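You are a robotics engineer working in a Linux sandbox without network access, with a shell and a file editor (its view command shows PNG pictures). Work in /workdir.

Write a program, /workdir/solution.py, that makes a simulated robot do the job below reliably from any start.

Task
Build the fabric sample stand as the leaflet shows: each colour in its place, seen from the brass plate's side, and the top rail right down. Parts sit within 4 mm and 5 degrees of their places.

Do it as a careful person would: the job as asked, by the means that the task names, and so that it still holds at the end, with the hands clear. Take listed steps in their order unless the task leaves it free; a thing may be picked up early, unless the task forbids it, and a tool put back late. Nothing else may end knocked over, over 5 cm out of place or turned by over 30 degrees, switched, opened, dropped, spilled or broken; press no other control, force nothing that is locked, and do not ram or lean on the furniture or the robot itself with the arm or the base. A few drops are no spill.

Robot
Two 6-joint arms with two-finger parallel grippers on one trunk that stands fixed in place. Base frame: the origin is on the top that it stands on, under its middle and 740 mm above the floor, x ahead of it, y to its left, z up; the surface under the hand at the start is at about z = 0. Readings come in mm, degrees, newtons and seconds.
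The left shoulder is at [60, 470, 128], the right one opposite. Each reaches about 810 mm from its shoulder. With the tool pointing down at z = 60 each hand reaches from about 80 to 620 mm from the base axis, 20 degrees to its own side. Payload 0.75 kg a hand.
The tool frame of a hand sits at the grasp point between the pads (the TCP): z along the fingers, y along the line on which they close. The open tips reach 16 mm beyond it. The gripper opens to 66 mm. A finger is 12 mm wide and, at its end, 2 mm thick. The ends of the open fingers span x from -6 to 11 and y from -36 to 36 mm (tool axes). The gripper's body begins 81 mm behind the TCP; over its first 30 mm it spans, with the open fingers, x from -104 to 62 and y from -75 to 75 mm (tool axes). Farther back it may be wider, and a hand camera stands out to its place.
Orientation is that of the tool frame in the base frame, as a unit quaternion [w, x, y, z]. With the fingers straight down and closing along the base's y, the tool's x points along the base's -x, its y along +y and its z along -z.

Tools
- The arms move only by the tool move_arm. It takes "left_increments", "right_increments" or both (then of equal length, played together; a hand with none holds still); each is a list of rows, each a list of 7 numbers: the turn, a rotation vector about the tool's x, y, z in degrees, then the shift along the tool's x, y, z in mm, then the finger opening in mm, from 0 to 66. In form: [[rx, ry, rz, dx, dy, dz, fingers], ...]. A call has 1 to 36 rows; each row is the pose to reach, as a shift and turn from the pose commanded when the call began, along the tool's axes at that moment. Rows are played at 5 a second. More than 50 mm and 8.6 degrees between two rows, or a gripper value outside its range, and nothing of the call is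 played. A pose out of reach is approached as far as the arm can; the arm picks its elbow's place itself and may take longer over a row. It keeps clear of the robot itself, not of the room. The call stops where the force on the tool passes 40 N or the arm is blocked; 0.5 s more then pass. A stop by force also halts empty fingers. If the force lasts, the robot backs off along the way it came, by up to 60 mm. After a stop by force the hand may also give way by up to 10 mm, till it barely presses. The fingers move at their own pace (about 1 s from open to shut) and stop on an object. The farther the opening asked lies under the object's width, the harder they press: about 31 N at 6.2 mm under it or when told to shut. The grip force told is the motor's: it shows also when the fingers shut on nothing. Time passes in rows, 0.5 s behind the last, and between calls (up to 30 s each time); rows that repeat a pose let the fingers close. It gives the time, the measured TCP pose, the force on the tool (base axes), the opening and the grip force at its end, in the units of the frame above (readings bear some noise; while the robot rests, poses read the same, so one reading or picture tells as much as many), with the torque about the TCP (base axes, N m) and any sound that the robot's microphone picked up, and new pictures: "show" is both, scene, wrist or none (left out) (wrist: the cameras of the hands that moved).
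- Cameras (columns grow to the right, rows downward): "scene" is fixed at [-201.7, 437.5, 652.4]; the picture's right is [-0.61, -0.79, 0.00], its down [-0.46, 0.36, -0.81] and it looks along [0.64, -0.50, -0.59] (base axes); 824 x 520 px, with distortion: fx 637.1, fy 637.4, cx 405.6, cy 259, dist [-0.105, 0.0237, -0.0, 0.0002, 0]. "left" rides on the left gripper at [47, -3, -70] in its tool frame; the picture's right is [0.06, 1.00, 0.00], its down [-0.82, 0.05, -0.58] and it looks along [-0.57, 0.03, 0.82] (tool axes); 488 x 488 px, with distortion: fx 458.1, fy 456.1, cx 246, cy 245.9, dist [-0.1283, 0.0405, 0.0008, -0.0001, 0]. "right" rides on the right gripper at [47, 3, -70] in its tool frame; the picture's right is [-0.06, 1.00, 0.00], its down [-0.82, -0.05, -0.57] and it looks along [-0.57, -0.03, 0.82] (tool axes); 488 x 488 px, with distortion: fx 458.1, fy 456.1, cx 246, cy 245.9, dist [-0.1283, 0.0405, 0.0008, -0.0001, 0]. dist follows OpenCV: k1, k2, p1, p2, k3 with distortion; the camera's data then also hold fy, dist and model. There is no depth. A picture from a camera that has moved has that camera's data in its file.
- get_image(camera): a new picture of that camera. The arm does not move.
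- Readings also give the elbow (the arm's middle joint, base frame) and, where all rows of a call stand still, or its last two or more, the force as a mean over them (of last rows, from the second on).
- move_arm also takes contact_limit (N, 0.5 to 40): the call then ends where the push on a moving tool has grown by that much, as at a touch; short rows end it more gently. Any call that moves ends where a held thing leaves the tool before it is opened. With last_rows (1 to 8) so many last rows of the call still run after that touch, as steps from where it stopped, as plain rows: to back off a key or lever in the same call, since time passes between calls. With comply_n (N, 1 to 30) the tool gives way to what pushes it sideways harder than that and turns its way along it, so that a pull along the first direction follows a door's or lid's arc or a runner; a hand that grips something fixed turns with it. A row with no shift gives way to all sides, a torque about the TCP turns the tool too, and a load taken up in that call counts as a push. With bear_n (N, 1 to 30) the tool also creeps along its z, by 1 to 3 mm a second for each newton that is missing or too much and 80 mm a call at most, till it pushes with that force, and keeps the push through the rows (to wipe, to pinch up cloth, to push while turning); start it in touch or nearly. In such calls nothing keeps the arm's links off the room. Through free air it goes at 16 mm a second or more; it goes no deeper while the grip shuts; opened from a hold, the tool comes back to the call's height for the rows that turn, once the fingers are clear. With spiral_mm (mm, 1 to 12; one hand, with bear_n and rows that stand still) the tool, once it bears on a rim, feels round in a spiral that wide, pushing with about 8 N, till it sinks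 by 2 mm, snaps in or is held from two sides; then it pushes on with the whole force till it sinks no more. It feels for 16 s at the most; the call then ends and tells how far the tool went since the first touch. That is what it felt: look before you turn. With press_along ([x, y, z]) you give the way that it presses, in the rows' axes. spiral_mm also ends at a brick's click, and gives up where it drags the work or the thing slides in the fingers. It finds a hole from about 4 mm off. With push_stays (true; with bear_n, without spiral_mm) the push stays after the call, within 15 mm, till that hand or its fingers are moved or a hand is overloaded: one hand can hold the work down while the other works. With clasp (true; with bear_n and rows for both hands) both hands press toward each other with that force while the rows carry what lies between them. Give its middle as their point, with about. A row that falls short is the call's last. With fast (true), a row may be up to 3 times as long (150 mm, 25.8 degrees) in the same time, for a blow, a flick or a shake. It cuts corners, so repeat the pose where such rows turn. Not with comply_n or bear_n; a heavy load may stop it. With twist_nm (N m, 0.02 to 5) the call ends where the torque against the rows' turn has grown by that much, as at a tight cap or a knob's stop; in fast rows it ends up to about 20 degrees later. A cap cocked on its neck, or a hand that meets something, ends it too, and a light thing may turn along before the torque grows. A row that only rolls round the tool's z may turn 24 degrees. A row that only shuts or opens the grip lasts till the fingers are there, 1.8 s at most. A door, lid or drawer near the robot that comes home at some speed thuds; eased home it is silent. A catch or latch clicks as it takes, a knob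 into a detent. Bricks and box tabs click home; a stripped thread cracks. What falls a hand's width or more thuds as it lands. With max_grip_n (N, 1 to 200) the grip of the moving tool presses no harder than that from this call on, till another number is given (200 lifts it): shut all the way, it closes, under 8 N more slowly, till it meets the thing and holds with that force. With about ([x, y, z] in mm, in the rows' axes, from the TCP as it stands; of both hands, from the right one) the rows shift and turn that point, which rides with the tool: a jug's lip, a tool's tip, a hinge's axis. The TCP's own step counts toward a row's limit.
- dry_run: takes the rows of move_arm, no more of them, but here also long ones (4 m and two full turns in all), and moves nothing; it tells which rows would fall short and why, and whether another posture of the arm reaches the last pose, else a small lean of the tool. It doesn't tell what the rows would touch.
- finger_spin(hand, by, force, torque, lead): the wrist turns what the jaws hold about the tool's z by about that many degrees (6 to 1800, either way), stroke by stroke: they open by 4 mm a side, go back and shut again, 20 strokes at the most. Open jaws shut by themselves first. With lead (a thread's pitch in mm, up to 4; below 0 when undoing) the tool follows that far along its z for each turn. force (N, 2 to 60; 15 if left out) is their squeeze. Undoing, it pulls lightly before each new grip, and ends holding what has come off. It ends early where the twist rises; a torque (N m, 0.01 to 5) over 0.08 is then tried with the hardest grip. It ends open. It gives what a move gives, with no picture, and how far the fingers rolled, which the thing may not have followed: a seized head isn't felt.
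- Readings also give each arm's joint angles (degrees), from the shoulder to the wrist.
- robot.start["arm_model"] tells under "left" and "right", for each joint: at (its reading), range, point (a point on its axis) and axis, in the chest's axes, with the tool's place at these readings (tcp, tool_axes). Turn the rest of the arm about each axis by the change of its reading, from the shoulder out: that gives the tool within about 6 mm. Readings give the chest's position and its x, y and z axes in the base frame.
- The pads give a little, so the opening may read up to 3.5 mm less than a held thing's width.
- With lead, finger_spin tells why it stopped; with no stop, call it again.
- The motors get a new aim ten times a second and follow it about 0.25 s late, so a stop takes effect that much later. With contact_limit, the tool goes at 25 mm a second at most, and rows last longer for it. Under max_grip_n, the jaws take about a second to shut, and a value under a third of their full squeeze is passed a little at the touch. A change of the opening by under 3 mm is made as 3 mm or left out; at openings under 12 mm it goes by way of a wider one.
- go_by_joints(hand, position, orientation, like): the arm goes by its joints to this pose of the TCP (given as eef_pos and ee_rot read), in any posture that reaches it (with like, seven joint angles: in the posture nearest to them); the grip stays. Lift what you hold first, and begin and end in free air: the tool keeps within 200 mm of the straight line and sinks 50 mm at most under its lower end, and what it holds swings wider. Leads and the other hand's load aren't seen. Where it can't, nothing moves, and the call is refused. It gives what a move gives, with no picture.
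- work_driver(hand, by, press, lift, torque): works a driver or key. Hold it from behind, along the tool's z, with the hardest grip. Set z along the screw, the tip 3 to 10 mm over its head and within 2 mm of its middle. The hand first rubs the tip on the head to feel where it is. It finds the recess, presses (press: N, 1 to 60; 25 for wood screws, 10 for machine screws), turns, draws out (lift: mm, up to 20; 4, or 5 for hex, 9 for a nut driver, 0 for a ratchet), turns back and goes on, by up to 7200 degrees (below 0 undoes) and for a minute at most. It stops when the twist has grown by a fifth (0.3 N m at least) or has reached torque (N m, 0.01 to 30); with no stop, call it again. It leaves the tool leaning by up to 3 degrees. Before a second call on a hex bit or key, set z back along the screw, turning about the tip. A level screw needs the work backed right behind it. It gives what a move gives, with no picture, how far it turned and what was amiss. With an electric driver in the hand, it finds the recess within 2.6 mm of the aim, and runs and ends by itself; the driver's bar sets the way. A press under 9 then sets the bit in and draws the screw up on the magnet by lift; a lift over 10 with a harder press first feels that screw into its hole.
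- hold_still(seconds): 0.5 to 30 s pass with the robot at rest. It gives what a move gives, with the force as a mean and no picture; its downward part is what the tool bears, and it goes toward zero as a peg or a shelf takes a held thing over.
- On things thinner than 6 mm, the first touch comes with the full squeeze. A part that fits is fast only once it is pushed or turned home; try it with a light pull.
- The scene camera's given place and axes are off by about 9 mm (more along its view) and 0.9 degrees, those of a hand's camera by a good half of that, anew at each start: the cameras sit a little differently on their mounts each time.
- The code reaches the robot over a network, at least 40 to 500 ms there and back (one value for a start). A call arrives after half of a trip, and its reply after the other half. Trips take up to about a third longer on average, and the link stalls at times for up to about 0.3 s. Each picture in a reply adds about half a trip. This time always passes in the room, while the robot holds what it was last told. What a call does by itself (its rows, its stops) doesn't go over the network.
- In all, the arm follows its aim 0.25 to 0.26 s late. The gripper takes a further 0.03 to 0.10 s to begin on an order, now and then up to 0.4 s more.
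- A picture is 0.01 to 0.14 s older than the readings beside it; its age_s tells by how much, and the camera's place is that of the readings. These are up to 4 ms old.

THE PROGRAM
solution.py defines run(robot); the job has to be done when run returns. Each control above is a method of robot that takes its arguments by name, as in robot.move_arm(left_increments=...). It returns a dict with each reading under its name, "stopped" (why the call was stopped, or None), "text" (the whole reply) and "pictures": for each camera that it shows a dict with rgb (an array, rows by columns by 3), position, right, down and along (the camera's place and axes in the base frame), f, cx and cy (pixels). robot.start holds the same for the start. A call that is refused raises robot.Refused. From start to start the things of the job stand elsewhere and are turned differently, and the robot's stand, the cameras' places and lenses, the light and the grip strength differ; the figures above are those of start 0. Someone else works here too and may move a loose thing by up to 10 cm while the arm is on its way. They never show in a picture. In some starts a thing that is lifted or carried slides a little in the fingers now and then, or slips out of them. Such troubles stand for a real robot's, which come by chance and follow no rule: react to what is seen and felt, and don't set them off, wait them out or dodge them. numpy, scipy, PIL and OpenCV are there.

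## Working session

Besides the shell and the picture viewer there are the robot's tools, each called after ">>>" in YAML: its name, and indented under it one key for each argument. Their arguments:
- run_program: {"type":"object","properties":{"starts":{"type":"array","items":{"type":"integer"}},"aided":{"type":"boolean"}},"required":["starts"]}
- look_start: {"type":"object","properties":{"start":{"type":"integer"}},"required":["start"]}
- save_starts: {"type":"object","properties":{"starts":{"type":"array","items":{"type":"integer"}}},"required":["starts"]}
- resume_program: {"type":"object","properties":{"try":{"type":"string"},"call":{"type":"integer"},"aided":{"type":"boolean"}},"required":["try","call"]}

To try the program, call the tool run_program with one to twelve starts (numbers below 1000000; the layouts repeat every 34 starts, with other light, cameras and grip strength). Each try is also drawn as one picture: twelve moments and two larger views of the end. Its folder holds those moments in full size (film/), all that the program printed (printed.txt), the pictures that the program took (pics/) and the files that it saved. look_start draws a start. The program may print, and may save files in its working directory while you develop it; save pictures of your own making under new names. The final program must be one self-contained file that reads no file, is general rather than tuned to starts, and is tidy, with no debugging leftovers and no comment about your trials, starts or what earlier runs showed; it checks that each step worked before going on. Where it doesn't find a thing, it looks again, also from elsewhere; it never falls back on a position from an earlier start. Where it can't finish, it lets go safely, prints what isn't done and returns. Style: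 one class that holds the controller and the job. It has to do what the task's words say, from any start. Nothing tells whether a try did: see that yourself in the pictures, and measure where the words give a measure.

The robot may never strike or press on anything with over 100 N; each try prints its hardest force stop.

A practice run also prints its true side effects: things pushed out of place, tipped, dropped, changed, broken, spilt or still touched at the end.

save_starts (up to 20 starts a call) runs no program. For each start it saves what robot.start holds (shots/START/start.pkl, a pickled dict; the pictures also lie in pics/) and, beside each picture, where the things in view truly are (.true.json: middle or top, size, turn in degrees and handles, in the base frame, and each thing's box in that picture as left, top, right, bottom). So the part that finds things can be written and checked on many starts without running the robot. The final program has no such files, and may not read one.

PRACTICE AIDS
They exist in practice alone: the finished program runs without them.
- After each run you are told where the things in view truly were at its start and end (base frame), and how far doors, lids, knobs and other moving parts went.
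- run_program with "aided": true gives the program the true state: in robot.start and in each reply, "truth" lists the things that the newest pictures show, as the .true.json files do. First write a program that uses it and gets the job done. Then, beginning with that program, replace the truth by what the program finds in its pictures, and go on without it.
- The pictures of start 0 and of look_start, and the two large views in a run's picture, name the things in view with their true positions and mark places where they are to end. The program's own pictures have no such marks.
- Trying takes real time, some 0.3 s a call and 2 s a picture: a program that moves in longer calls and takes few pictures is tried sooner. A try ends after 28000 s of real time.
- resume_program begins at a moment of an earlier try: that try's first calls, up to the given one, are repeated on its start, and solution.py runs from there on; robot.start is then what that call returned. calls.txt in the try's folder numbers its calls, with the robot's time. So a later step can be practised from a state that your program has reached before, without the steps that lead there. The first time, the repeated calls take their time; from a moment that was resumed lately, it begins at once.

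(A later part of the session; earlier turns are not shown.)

```bash
cd /workdir && grep -h "DROPPED\|DROP " runs/045_*/out.txt | cut -c1-170; for s in 227 231 230; do echo == $s; tail -42 runs/045_start$s/out.txt | cut -c1-200; done
```

```text
[158 t387 c68] DROP post 2 43 [469. 239.  50.   0.  -0.   2.]
[161 t390 c68] DROPPED est [469.6 239.4 122.1] [0.2 0.1 1.6] true ([474.0, 235.0, 81.0], -88.0, 0)
[286 t691 c134] DROP post 0 41 [473. 144.  48.   0.   0.   1.]
[289 t694 c134] DROPPED est [472.8 142.3 123.1] [0.1 0.3 1.4] true ([476.0, 138.0, 81.0], -88.0, 0)
[373 t926 c202] DROP right tile 1 42 [ 273. -361.   48.   -0.    0.    7.]
[376 t930 c202] DROPPED est [ 274.  -360.5   76.8] [-0.   0.4  6.3] true ([275.0, -366.0, 34.0], -83.0, 0)
[560 t1442 c282] DROP left tile 3 43 [304. 222.  49.   0.  -0.  11.]
[563 t1446 c282] DROPPED est [303.5 221.2  76.9] [-0.1  0.1 11.1] true ([307.0, 220.0, 34.0], -79.0, 0)
[61 t240 c52] DROP post 4 31 [536. 315.  39.   0.  -0. -15.]
[64 t244 c53] DROPPED est [536.3 313.6 123.4] [  0.3  -0.4 -15.3] true ([531.0, 317.0, 81.0], -102.0, 0)
[181 t625 c123] DROP post 2 41 [510. 220.  49.  -0.  -0. -17.]
[184 t630 c123] DROPPED est [512.  220.5 123.3] [ -0.1  -0.2 -17.3] true ([506.0, 224.0, 81.0], -106.0, 0)
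[363 t1126 c214] DROP right tile 1 35 [ 287. -322.   41.   -0.   -0.  -10.]
[366 t1131 c214] DROPPED est [ 286.9 -320.9   77.7] [ 0.2 -0.1 -9.7] true ([286.0, -320.0, 34.0], -100.0, 0)
[441 t1395 c272] DROP left tile 2 42 [288. 227.  48.  -0.  -1. -24.]
[444 t1399 c272] DROPPED est [287.9 228.4  75.9] [  0.3  -0.2 -23.4] true ([283.0, 230.0, 34.0], -113.0, 0)
[57 t209 c43] DROP post 4 32 [481. 323.  40.   0.   0.  20.]
[60 t212 c43] DROPPED est [479.8 322.2 123.4] [-0.3  0.1 20. ] true ([478.0, 319.0, 81.0], -71.0, 0)
[153 t483 c106] DROP post 3 26 [494. 277.  34.  -0.   1.  20.]
[156 t487 c106] DROPPED est [494.9 277.1 123.5] [ 0.2  0.6 19.1] true ([494.0, 273.0, 81.0], -70.0, 0)
[589 t1615 c243] DROP right tile 0 39 [ 221. -327.   46.   -0.    0.  -24.]
[592 t1619 c243] DROPPED est [ 221.5 -326.2   77.5] [ -0.1   0.5 -24.5] true ([216.0, -327.0, 34.0], -114.0, 0)
[674 t1874 c294] DROP left tile 1 41 [188. 243.  47.  -0.   0.  12.]
[677 t1878 c294] DROPPED est [186.4 244.4  76.4] [ 0.2  0.2 11.5] true ([186.0, 240.0, 34.0], -78.0, 0)
[197 t545 c74] DROP post 1 31 [481. 251.  40.  -0.  -1. -17.]
[200 t549 c74] DROPPED est [480.9 250.9 123.4] [  0.1  -0.5 -16.8] true ([487.0, 247.0, 81.0], -109.0, 0)
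[278 t794 c138] DROP post 0 25 [468. 204.  33.   0.  -0. -17.]
[281 t798 c138] DROPPED est [468.  205.1 125.3] [  0.1  -0.5 -16.9] true ([472.0, 202.0, 81.0], -106.0, 0)
[390 t1173 c221] DROP left tile 2 43 [310. 251.  49.  -0.  -1.  -6.]
[393 t1177 c221] DROPPED est [310.6 251.2  75.6] [ 0.  -0.6 -6.2] true ([297.0, 251.0, 32.0], -96.0, 64)
[1366 t2707 c509] DROP right tile 0 31 [ 243. -254.   37.    0.   -0.    2.]
[1369 t2712 c509] DROPPED est [ 244.5 -254.3   77.2] [-0.2  0.   1.8] true ([246.0, -256.0, 34.0], -89.0, 0)
[59 t208 c49] DROP post 4 34 [515. 346.  42.   0.  -0.  -1.]
[62 t212 c49] DROPPED est [515.8 345.1 124.9] [-0.1  0.2 -0.9] true ([515.0, 342.0, 81.0], -89.0, 0)
[238 t639 c121] DROP post 1 35 [510. 202.  43.   0.   0.  -2.]
[241 t643 c121] DROPPED est [510.6 201.2 123.4] [ 0.2  0.3 -2.2] true ([509.0, 197.0, 81.0], -92.0, 0)
[429 t1131 c213] DROP left tile 0 22 [149. 193.  28.  -0.  -0.  27.]
[432 t1134 c213] DROPPED est [151.1 193.8  76.8] [ 0.  -0.5 27.2] true ([145.0, 196.0, 34.0], -63.0, 0)
[611 t1620 c282] DROP right tile 0 32 [ 141. -298.   38.   -0.   -1.    4.]
[614 t1623 c282] DROPPED est [ 140.8 -298.8   75.7] [ 0.1 -0.2  3.9] true ([133.0, -298.0, 34.0], -86.0, 0)
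[112 t299 c53] DROP post 3 23 [511. 275.  31.   0.   0.  13.]
[115 t302 c53] DROPPED est [511.2 274.6 124.2] [ 0.3 -0.1 12.9] true ([515.0, 271.0, 81.0], -77.0, 0)
[255 t619 c121] DROP post 1 27 [531. 182.  36.   1.   0.  13.]
[258 t623 c121] DROPPED est [531.2 180.8 125. ] [ 0.2 -0.2 12.8] true ([536.0, 178.0, 81.0], -79.0, 0)
[389 t946 c205] DROP right tile 1 42 [ 249. -350.   48.    0.   -0.  -10.]
[392 t949 c205] DROPPED est [ 247.3 -349.6   76.2] [  0.1   0.3 -10.1] true ([252.0, -353.0, 34.0], -100.0, 0)
[59 t210 c41] DROP post 4 38 [457. 368.  47.   0.  -1.  15.]
[62 t214 c41] DROPPED est [456.5 367.  123. ] [ 0.2 -0.7 15.2] true ([452.0, 373.0, 81.0], -74.0, 0)
[199 t573 c109] DROP post 2 35 [481. 276.  44.   0.   0.  15.]
[202 t577 c109] DROPPED est [481.  276.2 123.5] [ 0.4  0.5 15.4] true ([479.0, 281.0, 81.0], -74.0, 0)
[467 t1309 c224] DROP right tile 3 37 [ 324. -341.   43.   -0.   -0.  -29.]
[470 t1313 c224] DROPPED est [ 325.8 -338.7   75.7] [  0.2   0.  -29.5] true ([326.0, -337.0, 34.0], -119.0, 0)
[677 t1881 c294] DROP left tile 1 32 [234. 231.  38.  -0.  -1.   2.]
[680 t1885 c294] DROPPED est [235.3 230.1  76.4] [ 0.1 -0.3  1.8] true ([229.0, 232.0, 34.0], -88.0, 0)
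[58 t207 c49] DROP post 4 43 [487. 333.  52.   0.  -0.  -2.]
[61 t212 c49] DROPPED est [485.  331.8 122.2] [-0.1  0.4 -1.8] true ([483.0, 330.0, 81.0], -93.0, 0)
[159 t489 c112] DROP post 3 40 [483. 284.  49.  -0.  -1.  -3.]
[162 t494 c112] DROPPED est [483.7 283.5 122.7] [-0.1 -0.1 -2.7] true ([480.0, 282.0, 81.0], -95.0, 0)
[576 t1490 c245] DROP right tile 2 40 [ 382. -345.   45.   -0.    0.    5.]
[579 t1493 c246] DROPPED est [ 382.7 -345.3   76.6] [0.  0.1 5.8] true ([374.0, -346.0, 34.0], -85.0, 0)
[684 t1780 c293] DROP left tile 1 22 [202. 228.  29.  -0.   1. -14.]
[687 t1784 c293] DROPPED est [202.8 230.5  74.9] [  0.1   0.9 -14.3] true ([198.0, 230.0, 34.0], -105.0, 0)
[109 t355 c71] DROP post 3 32 [473. 319.  40.   0.  -0.  -2.]
[112 t360 c71] DROPPED est [474.4 317.3 122. ] [ 0.2 -0.1 -1.7] true ([477.0, 311.0, 81.0], -93.0, 0)
[249 t708 c137] DROP post 1 40 [472. 223.  48.   0.   0.  -2.]
[252 t712 c137] DROPPED est [473.2 220.4 125.1] [-0.1 -0.1 -2.1] true ([474.0, 215.0, 81.0], -93.0, 0)
[530 t1521 c264] DROP right tile 2 38 [ 180. -250.   44.   -0.   -0.   26.]
[533 t1526 c264] DROPPED est [ 182.5 -248.7   77.5] [-0.  -0.7 26. ] true ([177.0, -252.0, 34.0], -65.0, 0)
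[60 t211 c48] DROP post 4 37 [519. 355.  45.  -0.   0. -10.]
[63 t215 c48] DROPPED est [518.6 355.6 125.3] [  0.1   0.4 -10.5] true ([512.0, 359.0, 81.0], -101.0, 0)
[193 t571 c121] DROP post 2 41 [500. 261.  49.  -0.  -0. -11.]
[196 t576 c121] DROPPED est [499.5 261.1 124. ] [  0.1  -0.1 -11.5] true ([495.0, 264.0, 81.0], -103.0, 0)
[350 t953 c206] DROP right tile 1 36 [ 220. -349.   42.   -0.    0.  -15.]
[353 t957 c206] DROPPED est [ 218.6 -349.1   77.2] [ -0.    0.1 -14.9] true ([223.0, -348.0, 35.0], -105.0, 8)
== 227
[393 t950 c205] RECOVER right tile 1
[393 t950 c205] MARK mishap
[403 t977 c214] spot 90 base 0.61 [329.7 -47.3  -0.1  -0.   -0.1  -0.3]
[405 t988 c220] spot 91 base 0.59 [329.6 -47.3  -0.1  -0.   -0.1  -0.2]
[405 t988 c220] SEARCH base right [329.6 -47.3  -0.1  -0.   -0.1  -0.2]
[408 t1004 c226] spot 92 right rack 0.72 [ 270.6 -355.3   -0.1    0.     0.   -10.4]
[410 t1011 c230] spot 93 right rack 0.71 [ 270.6 -355.2   -0.1    0.     0.   -10.4]
[410 t1011 c230] SEARCH right rack right [ 270.6 -355.2   -0.1    0.     0.   -10.4]
[413 t1022 c233] spot 94 rail 0.74 [ 434.8 -298.3    0.1    0.     0.     4.1]
[415 t1027 c237] spot 95 rail 0.74 [ 434.4 -298.     0.1    0.     0.     4. ]
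[415 t1027 c237] SEARCH rail right [ 434.4 -298.     0.1    0.     0.     4. ]
[418 t1038 c243] spot 96 left rack 0.68 [344.  209.5   0.1  -0.    0.    6.2]
[418 t1038 c243] SEARCH left rack left [344.  209.5   0.1  -0.    0.    6.2]
[421 t1050 c247] spot 97 post rack 0.89 [521.  226.6  -0.1   0.   -0.   12.6]
[423 t1056 c251] spot 98 post rack 0.9 [520.9 227.   -0.    0.   -0.   12.6]
[423 t1056 c251] SEARCH post rack left [520.9 227.   -0.    0.   -0.   12.6]
[424 t1066 c256] NO ROUTE right [ 26.92 -33.23 107.96  -1.3   94.74   6.79] [153.14 -67.94 140.17 -19.24 118.85 118.41]
[426 t1078 c256] fit 99 r {'right rack': 0.99, 'right tile 0': 1.0, 'right tile 1': 1.0, 'right tile 2': 1.0, 'right tile 3': 0.92} [ 1.   1.   0.3  0.  -0.1 -0.1]
[426 t1078 c256]   TINT 99 right tile 1 [-0.15  0.11  0.99] [ 0.08 -0.04 -0.27] 0.44
[426 t1078 c263] NO ROUTE right [-22.37 -55.54 131.02  12.11 100.93 -77.33] [149.08 -43.24 130.21 -13.5  110.44 115.71]
[426 t1078 c263] CONFIRM right tile 1 False right rack est [ 247.2 -350.4   34.4] [ -0.1  -0.1 -10.6] true ([252.0, -353.0, 34.0], -100.0, 0)
[429 t1093 c268] spot 100 right tile 1 0.16 [ 292.  -324.9   26.    76.5   64.3  -76.5]
[431 t1101 c274] spot 101 right tile 1 0.14 [ 230.5 -311.7   26.    76.8   64.1  -76.8]
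[433 t1111 c279] spot 102 right tile 1 0.22 [ 271.3 -350.    26.1    8.    89.7   -8. ]
[435 t1120 c283] spot 103 right tile 1 0.16 [ 288.4 -321.1   26.    76.9   64.   -76.9]
[437 t1129 c288] spot 104 right tile 1 0.17 [ 197.4 -334.9   26.     8.1   89.7   -8.1]
[439 t1137 c293] spot 105 right tile 1 0.12 [ 260.3 -349.3   26.     8.3   89.7   -8.3]
[441 t1147 c298] spot 106 right tile 1 0.11 [ 238.3 -370.6   26.   -60.6   74.4   60.5]
[441 t1147 c302] NO ROUTE right [-15.32 -54.47 112.76   5.03 121.96   7.39] [140.78 -59.28 114.52   0.99 118.95  93.87]
[443 t1162 c307] spot 107 right tile 1 0.21 [ 202.8 -333.3   26.     8.5   89.7   -8.5]
[445 t1171 c311] spot 108 right tile 1 0.09 [ 260.7 -349.5   26.     8.3   89.7   -8.3]
[448 t1188 c317] spot 109 right tile 1 0.05 [ 251.3 -340.2   26.   -11.4   89.5   11.4]
[450 t1197 c322] spot 110 right tile 1 0.07 [ 202.5 -340.2   26.    -8.7   89.7    8.7]
[450 t1197 c322] NO VANTAGE left (array([[ 246.33, -500.97,    0.  ]]), 430, -79.13711198506344, 62, 0.0, 215)
[452 t1207 c328] spot 111 right tile 1 0.13 [ 254.6 -381.8   26.     8.    89.7   -8. ]
[454 t1222 c332] spot 112 right tile 1 0.17 [ 230.4 -313.4   26.1   77.2   63.8  -77.2]
[456 t1231 c337] spot 113 right tile 1 0.07 [ 217.6 -302.    25.9   76.3   64.5  -76.3]
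[458 t1243 c342] spot 114 right tile 1 0.08 [ 274.6 -315.1   26.1   64.5   72.2  -64.5]
[458 t1243 c342] SEARCH right tile 1 None [ 274.6 -315.1   26.1   64.5   72.2  -64.5]
[458 t1243 c342] RECOVERED right tile 1 False
[458 t1243 c342] INSTALL right tile 1 False
[458 t1243 c342] MARK right tile 1
== 231
[395 t0 c261] PLAN right tile 1 right lean 40 [0.  0.8] to [337.  50.  34.  -0.   0. 180.] fall 76.0
[397 t1112 c262] fit 95 r {'right rack': 0.82, 'right tile 0': 1.0, 'right tile 1': 0.15, 'right tile 2': 1.0, 'right tile 3': 0.75} [0.5 0.6 0.2 0.  0.  0. ]
[397 t1112 c262] TAKE right tile 1 False 66.0 [ -1.4 -29.8 -48.6  -0.5  -0.5   0.3]
[397 t1112 c262] RECOVER right tile 1
[397 t1112 c262] MARK mishap
[403 t1130 c268] spot 96 base 0.58 [335.8 -51.7   0.   -0.   -0.   -0.5]
[405 t1140 c274] spot 97 base 0.61 [335.9 -51.7  -0.   -0.   -0.   -0.5]
[405 t1140 c274] SEARCH base right [335.9 -51.7  -0.   -0.   -0.   -0.5]
[408 t1155 c280] spot 98 right rack 0.68 [ 242.4 -355.5   -0.     0.    -0.   -15.4]
[408 t1155 c280] SEARCH right rack right [ 242.4 -355.5   -0.     0.    -0.   -15.4]
[411 t1168 c283] spot 99 rail 0.73 [ 459.3 -239.2   -0.    -0.     0.    -2.7]
[413 t1174 c286] spot 100 rail 0.72 [ 459.6 -239.3   -0.    -0.    -0.    -2.7]
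[413 t1174 c286] SEARCH rail right [ 459.6 -239.3   -0.    -0.    -0.    -2.7]
[416 t1185 c291] spot 101 left rack 0.66 [333.4 206.7   0.   -0.   -0.   -6.1]
[418 t1191 c295] spot 102 left rack 0.66 [333.4 206.6  -0.    0.    0.   -6.1]
[418 t1191 c295] SEARCH left rack left [333.4 206.6  -0.    0.    0.   -6.1]
[421 t1202 c299] spot 103 post rack 0.86 [501.4 261.6   0.   -0.    0.  -11.6]
[423 t1208 c304] spot 104 post rack 0.89 [501.4 261.6  -0.   -0.    0.  -11.5]
[423 t1208 c304] SEARCH post rack left [501.4 261.6  -0.   -0.    0.  -11.5]
[426 t1231 c306] STOPPED right None ["right hand out of reach, approached as far as the arm can: row 15 (row 15: the arm would meet the robot's body; short by 4.0 mm and 3.0 degrees)"] [-4.8, 6.9, 5.1
[426 t1231 c311] NO ROUTE right [155.7  -54.49 138.41 -17.34 116.54 122.18] [-29.   -56.11 131.5   12.73 103.32 -88.16]
[426 t1231 c311] CONFIRM right tile 1 False right rack est [ 219.2 -349.1   34.5] [  0.   -0.  -15.4] true ([223.0, -348.0, 35.0], -105.0, 8)
[427 t1238 c316] NO ROUTE right [156.01 -54.49 138.52 -17.31 116.76 122.38] [ 32.99 -53.63 112.03  -0.58 121.15  -7.65]
[430 t1253 c321] spot 105 right tile 1 0.16 [ 267.6 -324.6   25.9   80.3   61.4  -80.3]
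[433 t1264 c327] spot 106 right tile 1 0.13 [ 186.7 -333.4   26.    12.6   89.4  -12.6]
[435 t1272 c332] spot 107 right tile 1 0.09 [ 189.9 -335.1   26.    12.2   89.4  -12.2]
[437 t1281 c338] spot 108 right tile 1 0.15 [ 216.6 -359.2   26.   -57.5   76.1   57.5]
[439 t1292 c343] spot 109 right tile 1 0.16 [ 281.1 -330.    26.    80.2   61.5  -80.2]
[441 t1300 c349] spot 110 right tile 1 0.12 [ 185.7 -333.1   26.    11.8   89.4  -11.8]
[444 t1317 c355] spot 111 right tile 1 0.05 [ 175.7 -333.1   25.9   13.6   89.3  -13.6]
[447 t1335 c360] spot 112 right tile 1 0.21 [ 259.5 -320.2   26.    80.    61.6  -80. ]
[449 t1343 c366] spot 113 right tile 1 0.19 [ 187.9 -333.7   26.    11.8   89.4  -11.8]
[451 t1352 c372] spot 114 right tile 1 0.16 [ 188.1 -330.6   26.    12.    89.4  -12. ]
[454 t1369 c377] spot 115 right tile 1 0.1 [ 178.2 -372.3   26.1   12.1   89.4  -12.1]
[456 t1379 c381] spot 116 right tile 1 0.0 [ 178.2 -372.3   26.1   12.1   89.4  -12.1]
[456 t1379 c382] NO VANTAGE left (array([[ 220.2 , -498.97,    0.  ]]), 430, -80.61227108425902, 62, 0.0, 215)
[458 t1387 c387] spot 117 right tile 1 0.1 [ 212.  -306.4    0.1    0.     0.   -82.3]
[458 t1387 c387] NO VANTAGE left (array([[ 350.2 , -348.97,    0.  ]]), 430, -70.48845244847452, 62, 0.0, 215)
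[458 t1387 c387] SEARCH right tile 1 None [ 212.  -306.4    0.1    0.     0.   -82.3]
[458 t1387 c387] RECOVERED right tile 1 False
[458 t1387 c387] INSTALL right tile 1 False
[458 t1387 c387] MARK right tile 1
== 230
[526 t1512 c264]   trim 0 [-0.3 -0.2 -0. ] [ 0.  -0.2  0.2]
[528 t1516 c264]   trim 1 [-0.2  0.3  0.1] [-0.1  0.  -0. ]
[530 t1521 c264] DROP right tile 2 38 [ 180. -250.   44.   -0.   -0.   26.]
[533 t1526 c264] DROPPED est [ 182.5 -248.7   77.5] [-0.  -0.7 26. ] true ([177.0, -252.0, 34.0], -65.0, 0)
[534 t1528 c264] RECOVER right tile 2
[534 t1528 c264] MARK mishap
[544 t1557 c271] spot 121 base 0.59 [286.5   3.4  -0.3  -0.   -0.    0.5]
[546 t1567 c277] spot 122 base 0.56 [286.5   3.4  -0.2  -0.   -0.    0.5]
[546 t1567 c277] SEARCH base left [286.5   3.4  -0.2  -0.   -0.    0.5]
[549 t1586 c283] spot 123 right rack 0.79 [ 158.9 -260.5   -0.    -0.    -0.    25.7]
[549 t1586 c283] SEARCH right rack right [ 158.9 -260.5   -0.    -0.    -0.    25.7]
[552 t1600 c286] spot 124 rail 0.73 [ 409.2 -110.1   -0.    -0.    -0.    -5.2]
[552 t1600 c286] SEARCH rail right [ 409.2 -110.1   -0.    -0.    -0.    -5.2]
[555 t1614 c292] spot 125 left rack 0.86 [156.2 279.7   0.1  -0.   -0.    2.9]
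[555 t1614 c292] SEARCH left rack left [156.2 279.7   0.1  -0.   -0.    2.9]
[558 t1628 c296] spot 126 post rack 0.89 [472.5 269.4   0.    0.   -0.   -1.6]
[558 t1628 c296] SEARCH post rack left [472.5 269.4   0.    0.   -0.   -1.6]
[559 t1636 c300] NO ROUTE right [ 26.17 -33.04 108.31  -0.91  94.61   5.65] [154.13 -46.78 136.66 -22.76 112.08  86.69]
[561 t1646 c300] fit 127 r {'right rack': 1.0, 'right tile 0': 0.83, 'right tile 2': 1.0} [-0.3  0.   0.3 -0.1  0.  -0. ]
[561 t1646 c300]   TINT 127 right tile 2 [ 0.27 -0.26 -0.32] [ 0.03 -0.01 -0.  ] 0.03
[561 t1646 c305] NO ROUTE right [ 19.51 -50.07 131.08  11.14  93.02 -65.2 ] [154.76 -18.5  130.86 -25.34 104.85 104.38]
[561 t1646 c305] CONFIRM right tile 2 False right rack est [ 181.2 -250.2   34.5] [ 0.2  0.5 25.8] true ([177.0, -252.0, 34.0], -65.0, 0)
[564 t1658 c311] spot 128 right tile 2 0.04 [  74.6 -202.     6.    -0.9   90.     0.9]
[566 t1670 c316] spot 129 right tile 2 0.0 [  74.6 -202.     6.    -0.9   90.     0.9]
[569 t1689 c321] spot 130 right tile 2 0.31 [  65.3 -235.5   -0.    -0.    -0.     1.5]
[571 t1703 c327] spot 131 right tile 2 0.13 [-135.3 -107.7    6.   -68.3   69.9   68.3]
[574 t1720 c333] spot 132 right tile 2 0.11 [-169.9  118.9    6.     0.9   90.    -0.9]
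[574 t1720 c338] NO ROUTE right [115.74 -12.6   86.63  -0.29 105.28  -4.15] [  3.09 -59.94 119.54  10.95 120.86 -92.52]
[576 t1739 c342] spot 133 right tile 2 0.07 [ 440.1 -299.5   -0.1    0.    -0.     5.6]
[579 t1755 c347] spot 134 right tile 2 0.09 [ 142.6 -156.2    0.     0.     0.    -0.8]
[581 t1765 c352] spot 135 right tile 2 0.26 [ 141.9 -149.1    0.    -0.     0.     0.4]
[583 t1774 c357] spot 136 right tile 2 0.04 [ 113.6 -183.5    0.     0.    -0.   -64.1]
[583 t1774 c357] NO VANTAGE left (array([[ 180.99, -399.34,    0.  ]]), 430, -82.0765412962711, 62, 0.0, 215)
[585 t1784 c363] spot 137 right tile 2 0.19 [ -95.3 -179.6   -0.1   -0.     0.    90.7]
[588 t1810 c365] STOPPED left None ["left hand out of reach, approached as far as the arm can: row 4 (row 4: the arm would meet the robot's body; short by 4.0 mm and 0.0 degrees)"] [8.1, 11.9, -7.4]
[589 t1814 c367] STOPPED left None ["left hand out of reach, approached as far as the arm can: row 1 (row 1: the arm would meet the robot's body; short by 7.0 mm and 1.0 degrees)"] [5.3, 6.7, -2.9]
[589 t1814 c367] SEARCH right tile 2 None [ -95.3 -179.6   -0.1   -0.     0.    90.7]
[589 t1814 c367] RECOVERED right tile 2 False
[589 t1814 c367] INSTALL right tile 2 False
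[589 t1814 c367] MARK right tile 2
[591 t1818 c369] STOPPED left None ["left hand out of reach, approached as far as the arm can: row 1 (row 1: the arm would meet the robot's body; short by 3.0 mm and 0.0 degrees)"] [3.7, 5.4, -3.1]
[594 t1824 c371] STOPPED left None ["left hand out of reach, approached as far as the arm can: row 2 (row 2: the arm would meet the robot's body; short by 6.0 mm and 1.0 degrees)"] [3.9, 6.5, -5.1]
```

```bash
cd /workdir && wc -l src/*.py dev/final_043.py && cat src/d_motion.py
```

```text
   320 src/a_head.py
   124 src/b_model.py
   244 src/c_vision.py
   210 src/d_motion.py
   129 src/e_survey.py
   212 src/f_handling.py
   145 src/g_job.py
  1384 dev/final_043.py
  2768 total

    # ------------------------------------------------------------------ moving

    def load(self, hand):
        """The name of the part in this hand, or None."""
        return next((name for name in self.parts() if self.nodes[name].parent == hand), None)

    def kit(self, skip):
        return [(self.shape(name), self.pose(name)) for name in self.parts() if name != skip]

    def things(self, skip):
        """The shapes of all that stands on the table, but for one part."""
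        return self.kit(skip) + [(self.shapes["robot"], np.eye(4)), (self.shapes["backdrop"], self.pose("base"))]

    def scenery(self, skip):
        return self.things(skip) + [(self.shapes["table"], np.eye(4))]

    def arm_bodies(self, hand):
        forearm = self.shapes["link"], links(hand, self.joints(hand))[2]
        return [forearm, *self.hand_bodies(self.pose(hand), self.arms[hand].opening)]

    def obstacles(self, hand):
        return self.scenery(self.load(hand)) + self.arm_bodies(OTHER[hand])

    def room(self, hand, path, fixed):
        """The free space around the hand, its load and its forearm along a path of joint angles."""
        movers = self.hand_bodies(np.eye(4), max(self.arms[hand].gap, self.arms[hand].opening))
        load = self.load(hand)
        if load:
            movers.append((self.shape(load), inv(self.pose(hand)) @ self.pose(load)))
        frames = np.array([links(hand, q) for q in path])
        return np.minimum(separation(movers, frames[:, 5], fixed),
                          separation([(self.shapes["link"], np.eye(4))], frames[:, 2], fixed))

    def leads(self, hand, q, resting=False):
        """How far the command must lie from these joint angles, for the ways that the joints now turn."""
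        arm = self.arms[hand]
        lever = math.sin(math.radians(q[1] + 11)) + 0.6 * math.sin(math.radians(q[1] + q[2]))
        leads = arm.leads + lever * LEVER_LEADS
        return np.where(resting, leads.mean(0), leads[arm.way, np.arange(6)])

    def allowed(self, hand, tool):
        """Whether the robot's own guard lets the hand take this pose, and go a little nearer to the arm's foot."""
        arm, inward = self.arms[hand], np.multiply(SHOULDER, (1, SIDE[hand], 0)) - tool[:3, 3]
        q = inverse(hand, shift(*4 * unit(inward)) @ tool)
        if q is None:
            return False
        q -= self.joints(hand) - arm.q
        row = [*np.roll(coords(inv(arm.aim) @ forward(hand, q + self.leads(hand, q, True))), 3).tolist(), 26]
        return "no clear posture" not in self.robot.dry_run(**{hand + "_increments": [row]})["text"]

    def sync(self, hand):
        """Ties the command to a known pose; rows are only ever relative to the last command."""
        arm = self.arms[hand]
        aim = forward(hand, arm.q + self.leads(hand, arm.q))
        arm.aim = aim
        with contextlib.suppress(self.robot.Refused):
            self.read(self.robot.go_by_joints(
                hand=hand, position=aim[:3, 3].tolist(), like=np.insert(arm.q, 2, 0).tolist(),
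                orientation=np.roll(Rotation.from_matrix(aim[:3, :3]).as_quat(), 1).tolist()))
            arm.synced = True

    def follow(self, hand, path, learn=True, **options):
        """Runs through these true joint angles, leading each joint by its friction.

        False if the arm was stopped, or if a move through free air, from which the leads are learnt, went astray.
        """
        arm, each = self.arms[hand], np.arange(6)
        if not arm.synced:
            self.sync(hand)
        before = arm.q
        path = np.array([*path, path[-1]]) - (self.joints(hand) - before)
        moved = np.abs(path - before) > 0.04
        resting = ~moved.any(0)
        arm.way = np.where(resting, arm.way, path[moved.argmax(0), each] > before)
        turned, aims, longest = before.copy(), [arm.aim], 8
        for q in [before, *path]:
            moved = np.abs(q - turned) > 0.04
            arm.way[moved], turned[moved] = (q > turned)[moved], q[moved]
            start, step = aims[-1], coords(inv(aims[-1]) @ forward(hand, q + self.leads(hand, q, resting)))
            count, longest = int(max(norm(step[:3]) / longest, norm(step[3:]) / 8.3)) + 1, 48
            aims += [start @ frame(step * (k + 1) / count) for k in range(count)]
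        for first in range(1, len(aims), 36):
            batch = aims[first:first + 36]
            rows = [[*np.roll(coords(inv(arm.aim) @ aim), 3).tolist(), arm.gap] for aim in batch]
            reply = self.read(self.robot.move_arm(**{hand + "_increments": rows}, **options))
            arm.aim = batch[-1]
            if reply["stopped"] or "reach" in reply["text"]:
                arm.synced = False
                return False
        astray = coords(inv(forward(hand, q)) @ forward(hand, arm.q))
        if learn and (norm(astray[:3]) > 15 or norm(astray[3:]) > 2):
            arm.synced = False
            return False
        if learn and arm.synced:
            miss = (q - arm.q).clip(-0.8, 0.8) * ~resting
            miss *= (np.abs(arm.q - before) > 0.1) | (miss * (2 * arm.way - 1) > 0)
            arm.leads[arm.way, each] += miss * (0.4, 0.5, 0.4, 0.4, 0.4, 0.4)
            arm.leads[1 - arm.way, each] += miss * (0.3, 0.0, 0.1, 0.35, 0.3, 0.3)
            arm.leads = LEADS + (arm.leads - LEADS).clip(-1, 1)
        return True

    def straight(self, hand, start, goal, step=8.0):
        """The joint angles along a straight line that slows toward its end, or None if out of range."""
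        move = coords(inv(start) @ goal)
        count = int(max(norm(move[:3]) / step, norm(move[3:]) / 4)) + 1
        shares = 1 - np.linspace(1, 0, count + 1)[1:] ** 1.4
        path = [inverse(hand, start @ frame(move * share), REACH + 8) for share in shares]
        return None if any(q is None for q in path) else path

    def slide(self, hand, goal, step=8.0, **options):
        start = self.pose(hand + " arm")
        path = self.straight(hand, start, goal @ inv(self.pose(hand)) @ start, step)
        return path is not None and self.follow(hand, path, **options)

    def arc(self, hand, points):
        """How far these points move for each degree by which the shoulder alone lowers the arm."""
        shoulder = links(hand, self.joints(hand))[1]
        return np.cross(np.radians(shoulder[:3, 1]), points - shoulder[:3, 3])

    def dip(self, hand, point, drop):
        """Lowers a point that the hand carries by the shoulder alone, so that no lag can lead it astray."""
        change = np.eye(6)[1] * drop / -self.arc(hand, point)[2]
        shares = np.linspace(0, 1, int(abs(drop) / 2) + 2)[1:]
        return self.follow(hand, self.joints(hand) + np.outer(shares, change), learn=False)

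    def trim(self, hand, goal, tips, within, above=0.0, tries=6):
        """Corrects the pose till a dip from this far above would bring these points of the tool to their goals.

        Tells whether it was right already.
        """
        def misfit(q):
            pose = forward(hand, q + np.eye(6)[1] * above / -arcs[:, 2].mean()) @ settled
            misses = put(pose, tips) - put(goal, tips)
            misses[:, :2] -= misses[:, 2:] * arcs[:, :2] / arcs[:, 2:]
            return np.r_[(misses / (within, within, 2.5)).ravel(), coords(pose @ inv(goal))[3:]]

        settled, arcs = inv(self.pose(hand + " arm")) @ self.pose(hand), self.arc(hand, put(goal, tips))
        for attempt in range(tries):
            q = self.joints(hand)
            if np.abs(misfit(q)).max() < 1:
                return attempt == 0
            rates = slope(misfit, q)
            costs = np.diag(1 / np.square([1, 0.4, 0.3, 1, 1, 1]))
            if not self.follow(hand, [q - np.linalg.solve(rates.T @ rates + costs, rates.T @ misfit(q))]):
                break
        return False

    def route(self, hand, goal):
        """A free path of joint angles to the goal, if need be by way of raised postures, or None."""
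        start, fixed = self.joints(hand), self.obstacles(hand)
        ends = self.room(hand, [start, goal], fixed)
        for attempt in range(120):
            vias = []
            if attempt:
                lift = np.array([0, -1, -0.3, 0, 0.6, 0]) * self.random.uniform(4, 12 + attempt / 2, (2, 1))
                shares = np.sort(self.random.uniform(-0.3, 1.3, (2, 1)).clip(0, 1), 0)
                vias = start + (goal - start) * shares + lift + self.random.normal(0, attempt / 8, (2, 6))
                vias = vias.clip(LOWEST + 2, HIGHEST - 2)
            path = [start]
            for a, b in itertools.pairwise([start, *vias, goal]):
                count = int(norm((b - a) * (2, 2, 1.5, 1, 1, 1)) / 6) + 1
                path += list(np.linspace(a, b, count + 1)[1:])
            path = np.array(path)
            run = np.r_[0, np.cumsum(norm(np.diff(path, axis=0) * (2, 2, 1.5, 1, 1, 1), axis=1))]
            needed = np.minimum(ends[0] - 2 + 0.5 * run, ends[1] - 2 + 0.5 * (run[-1] - run)).clip(None, 25)
            if (self.room(hand, path, fixed) >= needed).all():
                shares = np.linspace(0, 1, int(run[-1] / 6) + 3)[1:]
                eased = run[-1] * (0.3 * shares + 0.7 * shares ** 2 * (3 - 2 * shares))
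                return np.stack([np.interp(eased, run, column) for column in path.T], 1)
        return None

    def travel(self, hand, goal):
        """Goes to these joint angles through free air."""
        path = self.route(hand, goal)
        self.attach(hand + " posture", hand + " arm", np.eye(4), (0.4, 0.4, 0.4, 0.1, 0.1, 0.1))
        return path is not None and self.follow(hand, path)

    def fingers(self, hand, gap):
        self.arms[hand].gap = float(min(gap, OPEN))
        self.read(self.robot.move_arm(**{hand + "_increments": [[0, 0, 0, 0, 0, 0, self.arms[hand].gap]] * 2}))

    def vantage(self, hand, points, distance, heading, dip, roll=0.0, floor=0.0):
        """Joint angles from which the hand's camera sees these points, about this far and this way."""
        arm, fixed = self.arms[hand], self.obstacles(hand)
        mount = inv(self.pose(hand)) @ self.pose(hand + " eye")
        now, offsets = arm.q, self.joints(hand) - arm.q
        changes = self.random.normal(0, 1, (400, 6)) * np.linspace(0, 2.5, 400)[:, None]
        best, least, judged = None, np.inf, 0
        for change in changes[np.argsort(norm(changes, axis=1))]:
            far, yaw, pitch, spin, *aside = (distance, heading, dip, roll, 0, 8) + change * (30, 15, 7, 25, 4, 4)
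            eye = (shift(*np.mean(points, 0)) @ turn(2, yaw) @ turn(1, 90 + pitch) @ shift(z=-far)
                   @ turn(2, 90 + spin) @ turn(1, aside[0]) @ turn(0, -aside[1]))
            tool = eye @ inv(mount)
            q = inverse(hand, tool, REACH - 10)
            if q is None or q[0] < -70 or tool[2, 3] < floor or self.room(hand, [q], fixed)[0] < 30:
                continue
            arm.q = q - offsets
            cost = 1 - self.visible(arm.lens, points, 15).mean() + 0.03 * norm(change) + 0.04 * (abs(q[3]) > 100)
            arm.q, judged = now, judged + 1
            if cost < least:
                best, least = q, cost
            if least <= 0.03 * norm(change) + 1e-6 or judged > 40:
                break
        return best

    def look(self, hand, points, distance, heading, dip, roll=0.0, floor=0.0):
        """Takes the hand to a vantage on these points and returns its view, or None."""
        q = self.vantage(hand, points, distance, heading, dip, roll, floor)
        return self.view(hand) if q is not None and self.travel(hand, q) else None
```

```bash
cd /workdir && cat src/e_survey.py src/g_job.py
```

```text
    # ------------------------------------------------------------------ finding things

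    def heading(self, hand, point):
        """The direction from the hand's shoulder to a point."""
        return math.degrees(math.atan2(point[1] - SIDE[hand] * SHOULDER[1], point[0] - SHOULDER[0]))

    def hands_near(self, point):
        return sorted(SIDE, key=lambda hand: -SIDE[hand] * point[1])

    def family(self, name):
        """A thing and the parts that stand in it."""
        return [name] + [part for part in self.parts() if self.nodes[part].parent == name]

    def park(self, hand):
        return self.travel(hand, inverse(hand, shift(250, 380 * SIDE[hand], 290) @ down(-20 * SIDE[hand], 10)))

    def lay(self, name, pose, doubt):
        """Puts a thing on the model's table, this uncertain along it."""
        upright = np.abs(pose[2, :3]) > 0.7
        self.attach(name, None, pose, np.r_[np.where(upright, 0.4, doubt), np.where(upright, min(doubt, 4), 0.08)])

    def spot(self, view, name, around, yaws, doubt):
        """Seeks a thing on the table in one picture and moves it to its best match; tells how good that is."""
        node = self.nodes[name]
        best, outcome = 0.0, (node.parent, node.local, self.state.copy(), self.spread.copy())
        prior = outcome[2:]
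        self.forget(name)
        fixed = self.kit(name)
        found = [entry for rest in make_rests(node.kind) for entry in self.sweep(view, name, rest, around, yaws)]
        for score, pose in found:
            self.state, self.spread = map(np.copy, prior)
            self.lay(name, pose, doubt)
            shares = self.fit(view, self.family(name))
            merit = math.sqrt(score) * shares[name] ** (4 if len(shares) == 1 else 2)
            if merit > best and separation([(self.shape(name), np.eye(4))], self.pose(name)[None], fixed)[0] > -8:
                best, outcome = merit, (None, pose, self.state, self.spread)
        node.parent, node.local, self.state, self.spread = outcome
        return best

    def find(self, hand, name, spots, yaws, doubt=5.0):
        """Looks over these spots in turn till the thing is seen well. Returns that view, or None."""
        for place in spots:
            points = np.array([[*place, 0.0]])
            for centred in (False, True, True):
                view = self.look(hand, points, 430, self.heading(hand, points.mean(0)), 62, floor=215)
                merit = self.spot(view, name, points.mean(0), yaws, doubt) if view else 0
                if merit < 0.12:
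                    break
                points = put(self.pose(name), self.shape(name).box)
                points = points[points[:, 2] > points[:, 2].mean()] + (0, 0, 1)
                points += 10 * unit(points - points.mean(0))
                if merit > 0.3 and (centred or self.visible(view, points).all()):
                    return view
        return None

    def search(self, name, last):
        """Seeks a thing on the table around the pose where it last was. Returns the hand that saw it, or None."""
        spots = last[:2, 3] + np.array([(0, 0), (0, 150), (0, -150), (-130, 0), (130, 0)])
        for hand in self.hands_near(last[:3, 3]):
            self.park(OTHER[hand])
            if self.find(hand, name, spots, coords(last)[5] + np.arange(-90, 90, 4)):
                return hand
        return None

    def confirm(self, name, hand, times):
        """Whether a part is seen where the model has it, from so many of three vantages."""
        node, shape = self.nodes[name], self.shape(name)
        for left, swing, dip in ((3, 0, 35), (2, 25, 50), (1, -15, 22)):
            if not 0 < times <= left:
                break
            points = put(self.pose(name), slab(0, 0.6 * shape.high[1], np.multiply((0.4, 1), shape.high[2])))
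            heading = -20 * SIDE[hand] if node.parent == "base" else self.heading(hand, points[0])
            points -= (shape.high[0] + 2) * turn(2, 0 if node.parent == "base" else heading)[:3, 0]
            view = self.look(hand, points, 260 + shape.high.max() / 1.2, heading - SIDE[hand] * swing, dip)
            self.loosen(hand + " posture", (1, 1, 1, 0.15, 0.15, 0.15))
            if view and self.fit(view, self.family(node.parent or name))[name] > 0.65:
                off = norm((self.tint(view, name) - node.tint) * (0.3, 1, 1)) if node.kind == "tile" else 0
                times -= off < 0.25 + 0.3 * norm(node.tint[1:])
        return times == 0

    def calibrate(self, hand):
        """Views the base with the wrist in very different postures, which shows the joints' offsets."""
        side = SIDE[hand]
        for along, distance, swing, dip, roll in ((0, 400, 0, 58, 0), (30, 300, 40, 50, 45), (60, 290, -35, 68, -55),
                                                  (0, 300, 0, 32, 0), (40, 280, 45, 60, -60), (40, 330, 0, 75, 120)):
            points = put(self.pose("base"), np.array([[0, side * along + y, BASE_TOP + 1] for y in (-60, 0, 60)]))
            heading = self.heading(hand, points[1]) + side * swing
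            view = self.look(hand, points, distance, heading, dip, side * roll, 190)
            if view:
                self.fit(view, ["base"], 0.6)

    def find_tiles(self, hand):
        """Finds the rack of tiles on this hand's side, and reads their colours."""
        rack = hand + " rack"
        self.forget(rack, "tile rack")
        for k in range(4):
            slot = shift(RACK_PITCH * (k - 1.5), 0, 6)
            self.attach(f"{hand} tile {k}", rack, slot, (0.7, 1, 0.3, 0.3, 1, 1.5), "tile")
        spots = [(x, y * SIDE[hand]) for x, y in ((270, 270), (160, 270), (360, 320), (270, 150))]
        view = self.find(hand, rack, spots, range(-54, 55, 3))
        for name in self.family(rack)[1:] if view else ():
            self.nodes[name].tint = self.tint(view, name)
        return view

    def find_posts(self):
        self.forget("post rack", "post rack")
        for k in range(5):
            slot = shift(0, RACK_PITCH * (k - 2), 8)
            self.attach(f"post {k}", "post rack", slot, (0.6, 0.6, 0.3, 0.4, 0.4, 1.5), "post")
        return self.find("left", "post rack", [(490, 240), (480, 350), (480, 130)], range(-54, 55, 3))

    def find_rail(self):
        self.forget("rail", "rail")
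        return self.find("right", "rail", [(440, -200), (440, -350), (420, -50)], range(-45, 46, 3))

    def survey(self):
        """Finds the base, calibrates both arms on it, and finds the racks and the rail."""
        self.forget("base", "base")
        for hand in sorted(SIDE, key=lambda hand: SIDE[hand] * self.pose(hand)[1, 3]):
            self.park(hand)
        if not self.find("right", "base", [(320, -50), (300, -200), (300, 50)], range(-30, 31, 3), 25):
            return False
        for hand, find_rest in (("right", self.find_rail), ("left", self.find_posts)):
            self.calibrate(hand)
            if not (self.find_tiles(hand) and find_rest()):
                return False
            self.park(hand)
        return True

    # ------------------------------------------------------------------ mishaps

    def clearings(self, name, rests, yaws, most):
        """Seats for a part on free places of the table, those in front of the base first."""
        front = (self.pose("base")[0, 3] - 140, 0)
        places = np.array(list(itertools.product(range(150, 560, 40), range(-400, 401, 70))))
        places = np.array([shift(*place) for place in places[np.argsort(norm(places - front, axis=1))]])
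        for rest, yaw in itertools.product(rests, yaws):
            poses = places @ turn(2, yaw) @ rest
            free = separation([(self.shape(name), np.eye(4))], poses, self.things(name), 50) > 40
            yield from (make_seat(None, pose) for pose in poses[free][:most])

    def set_down(self, hand):
        """Stands the part that this hand holds on a free place of the table, which it returns."""
        name = self.load(hand)
        way = hand, [grip is self.arms[hand].grip for grip in self.grips[self.nodes[name].kind]].index(True)
        for stop in self.clearings(name, make_rests(self.nodes[name].kind), (0, 90), 8):
            for turned in both_ways(stop):
                if self.load(hand) and way in self.ways(name, turned):
                    self.leave(hand, name, turned, 0)
                    if not self.load(hand):
                        return [turned]
        return []

    def free_hands(self):
        """Lets go safely and parks both arms. Returns the seats into which parts were put."""
        seats = []
        for hand, arm in self.arms.items():
            with contextlib.suppress(*self.mishaps):
                seats += self.set_down(hand) if self.load(hand) else []
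            if arm.gap < OPEN and not self.load(hand):
                with contextlib.suppress(*self.mishaps):
                    self.slide(hand, backed_off(self.pose(hand)))
                    self.fingers(hand, OPEN)
        for hand in [*SIDE, "left"]:
            with contextlib.suppress(*self.mishaps):
                self.park(hand)
        return seats

    def examine(self, name, hand):
        """Measures a fallen part from close by. Tells a post's top from its foot, and picks a tile's handiest edge."""
        kind, half = self.nodes[name].kind, shift(z=self.shape(name).high[2] / 2)
        turns = [half @ turn(0, angle) @ inv(half) for angle in range(0, 360, 90 if kind == "tile" else 180)]
        merits = np.zeros(len(turns))
        self.loosen(name, (3, 3, 3, 3, 3, 3), self.pose(name) @ half)
        for swing in (0, 55, -55):
            points = put(self.pose(name), self.shape(name).box)
            view = self.look(hand, points, 220, self.heading(hand, points.mean(0)) + swing, 55)
            if view and self.fit(view, [name])[name] and kind == "post":
                merits += [self.agreement(view, name, turned) for turned in turns]
        for k, turned in enumerate(turns if kind == "tile" else ()):
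            merits[k] = -min(self.ways(name, make_seat(None, self.pose(name) @ turned, 16)).values(), default=(9,))[0]
        self.attach(name, None, self.pose(name) @ turns[merits.argmax()], np.ones(6))

    def recover(self, name, seats):
        """Finds everything again after a mishap, the part in one of these seats or on the table."""
        seats = self.free_hands() + seats
        if any(map(self.load, SIDE)):
            return False
        last = self.pose(name)
        self.forget(name)
        for thing in self.parts():
            known = self.pose(thing)
            if thing != name and self.nodes[thing].parent is None and not self.search(thing, known):
                self.lay(thing, known, 5)
        for seat in filter(lambda seat: seat.parent, seats):
            self.assume(name, seat)
            hand = self.hands_near(self.pose(name)[:3, 3])[0]
            self.park(OTHER[hand])
            if self.confirm(name, hand, 2):
                return True
        self.forget(name)
        hand = self.search(name, last)
        if hand and self.pose(name)[2, 2] < 0.5:
            self.examine(name, hand)
        return hand is not None

    # ------------------------------------------------------------------ the job

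    def seated(self, name, seat):
        """Whether the model has the part in this seat, with no corner more than about 3 mm out."""
        shape = self.shape(name)
        misses = [put(self.pose(name), shape.box) - put(self.pose(seat.parent) @ way.local, shape.box)
                  for way in both_ways(seat)]
        return self.nodes[name].parent == seat.parent and norm(misses, axis=2).max(1).min() < 3 + shape.high[2] / 100

    def install(self, name, seat, stops):
        """Brings a part into its seat, by way of a stop if need be, and tries again after a mishap."""
        for _ in range(8):
            origin = make_seat(self.nodes[name].parent, self.nodes[name].local)
            upright, *lying = make_rests(self.nodes[name].kind)
            move = self.plan(name, seat, itertools.chain(stops, self.clearings(name, [upright], (0, 90, 45, -45), 4),
                                                         self.clearings(name, lying, (90, 45, -45, 0), 2)))
            if move is None:
                return False
            hand, grip, target, lowest = move
            taken = False
            try:
                done = (taken := self.take(hand, name, grip)) and self.leave(hand, name, target, lowest)
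            except self.mishaps as mishap:
                print(mishap)
                done = False
            if not done:
                grip.cost += 0.2
                if not self.recover(name, [origin] + [target] * taken):
                    return False
            if self.seated(name, seat):
                return True
        return False

    def steps(self):
        """The leaflet's steps: what is to be fitted, the part, its seat, and seats that can serve as stops."""
        sockets = [make_seat("base", shift(0, PITCH * k, SOCKET_FLOOR), BASE_TOP - SOCKET_FLOOR) for k in range(-2, 3)]
        steps = [(f"post {k + 1}", f"post {4 - k}", sockets[k], sockets[k + 1:]) for k in range(5)]
        colours, names = sum(ROWS, ()), [name for name in self.parts() if self.nodes[name].kind == "tile"]
        misfits = [[norm(self.nodes[name].tint - shades(TINT[colour])) for name in names] for colour in colours]
        top = SOCKET_FLOOR + POST_HEIGHT
        for k, tile in zip(*linear_sum_assignment(misfits)):
            floor = BASE_TOP + TILE_SIDE * (k // 4)
            seat = make_seat("base", shift(0, PITCH * (1.5 - k % 4), floor), top - floor, top - floor - 25)
            steps.append((f"the {colours[k]} tile", names[tile], seat, []))
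        return steps + [("the rail", "rail", make_seat("base", shift(z=top - RAIL_POCKET), RAIL_POCKET), [])]

    def build(self):
        """Does the job, ends with the hands empty and clear, and tells what is left undone."""
        undone = ["the posts", "the tiles", "the rail"]
        try:
            if self.survey():
                steps = self.steps()
                undone = [label for label, *_ in steps]
                for label, name, seat, stops in steps:
                    if not self.install(name, seat, stops):
                        break
                    undone.remove(label)
            else:
                print("A part of the kit was not found.")
        except self.mishaps as mishap:
            print(mishap)
        self.free_hands()
        print("Not fitted: " + ", ".join(undone) if undone else "The stand is built.")


def run(robot):
    StandBuilder(robot).build()
```

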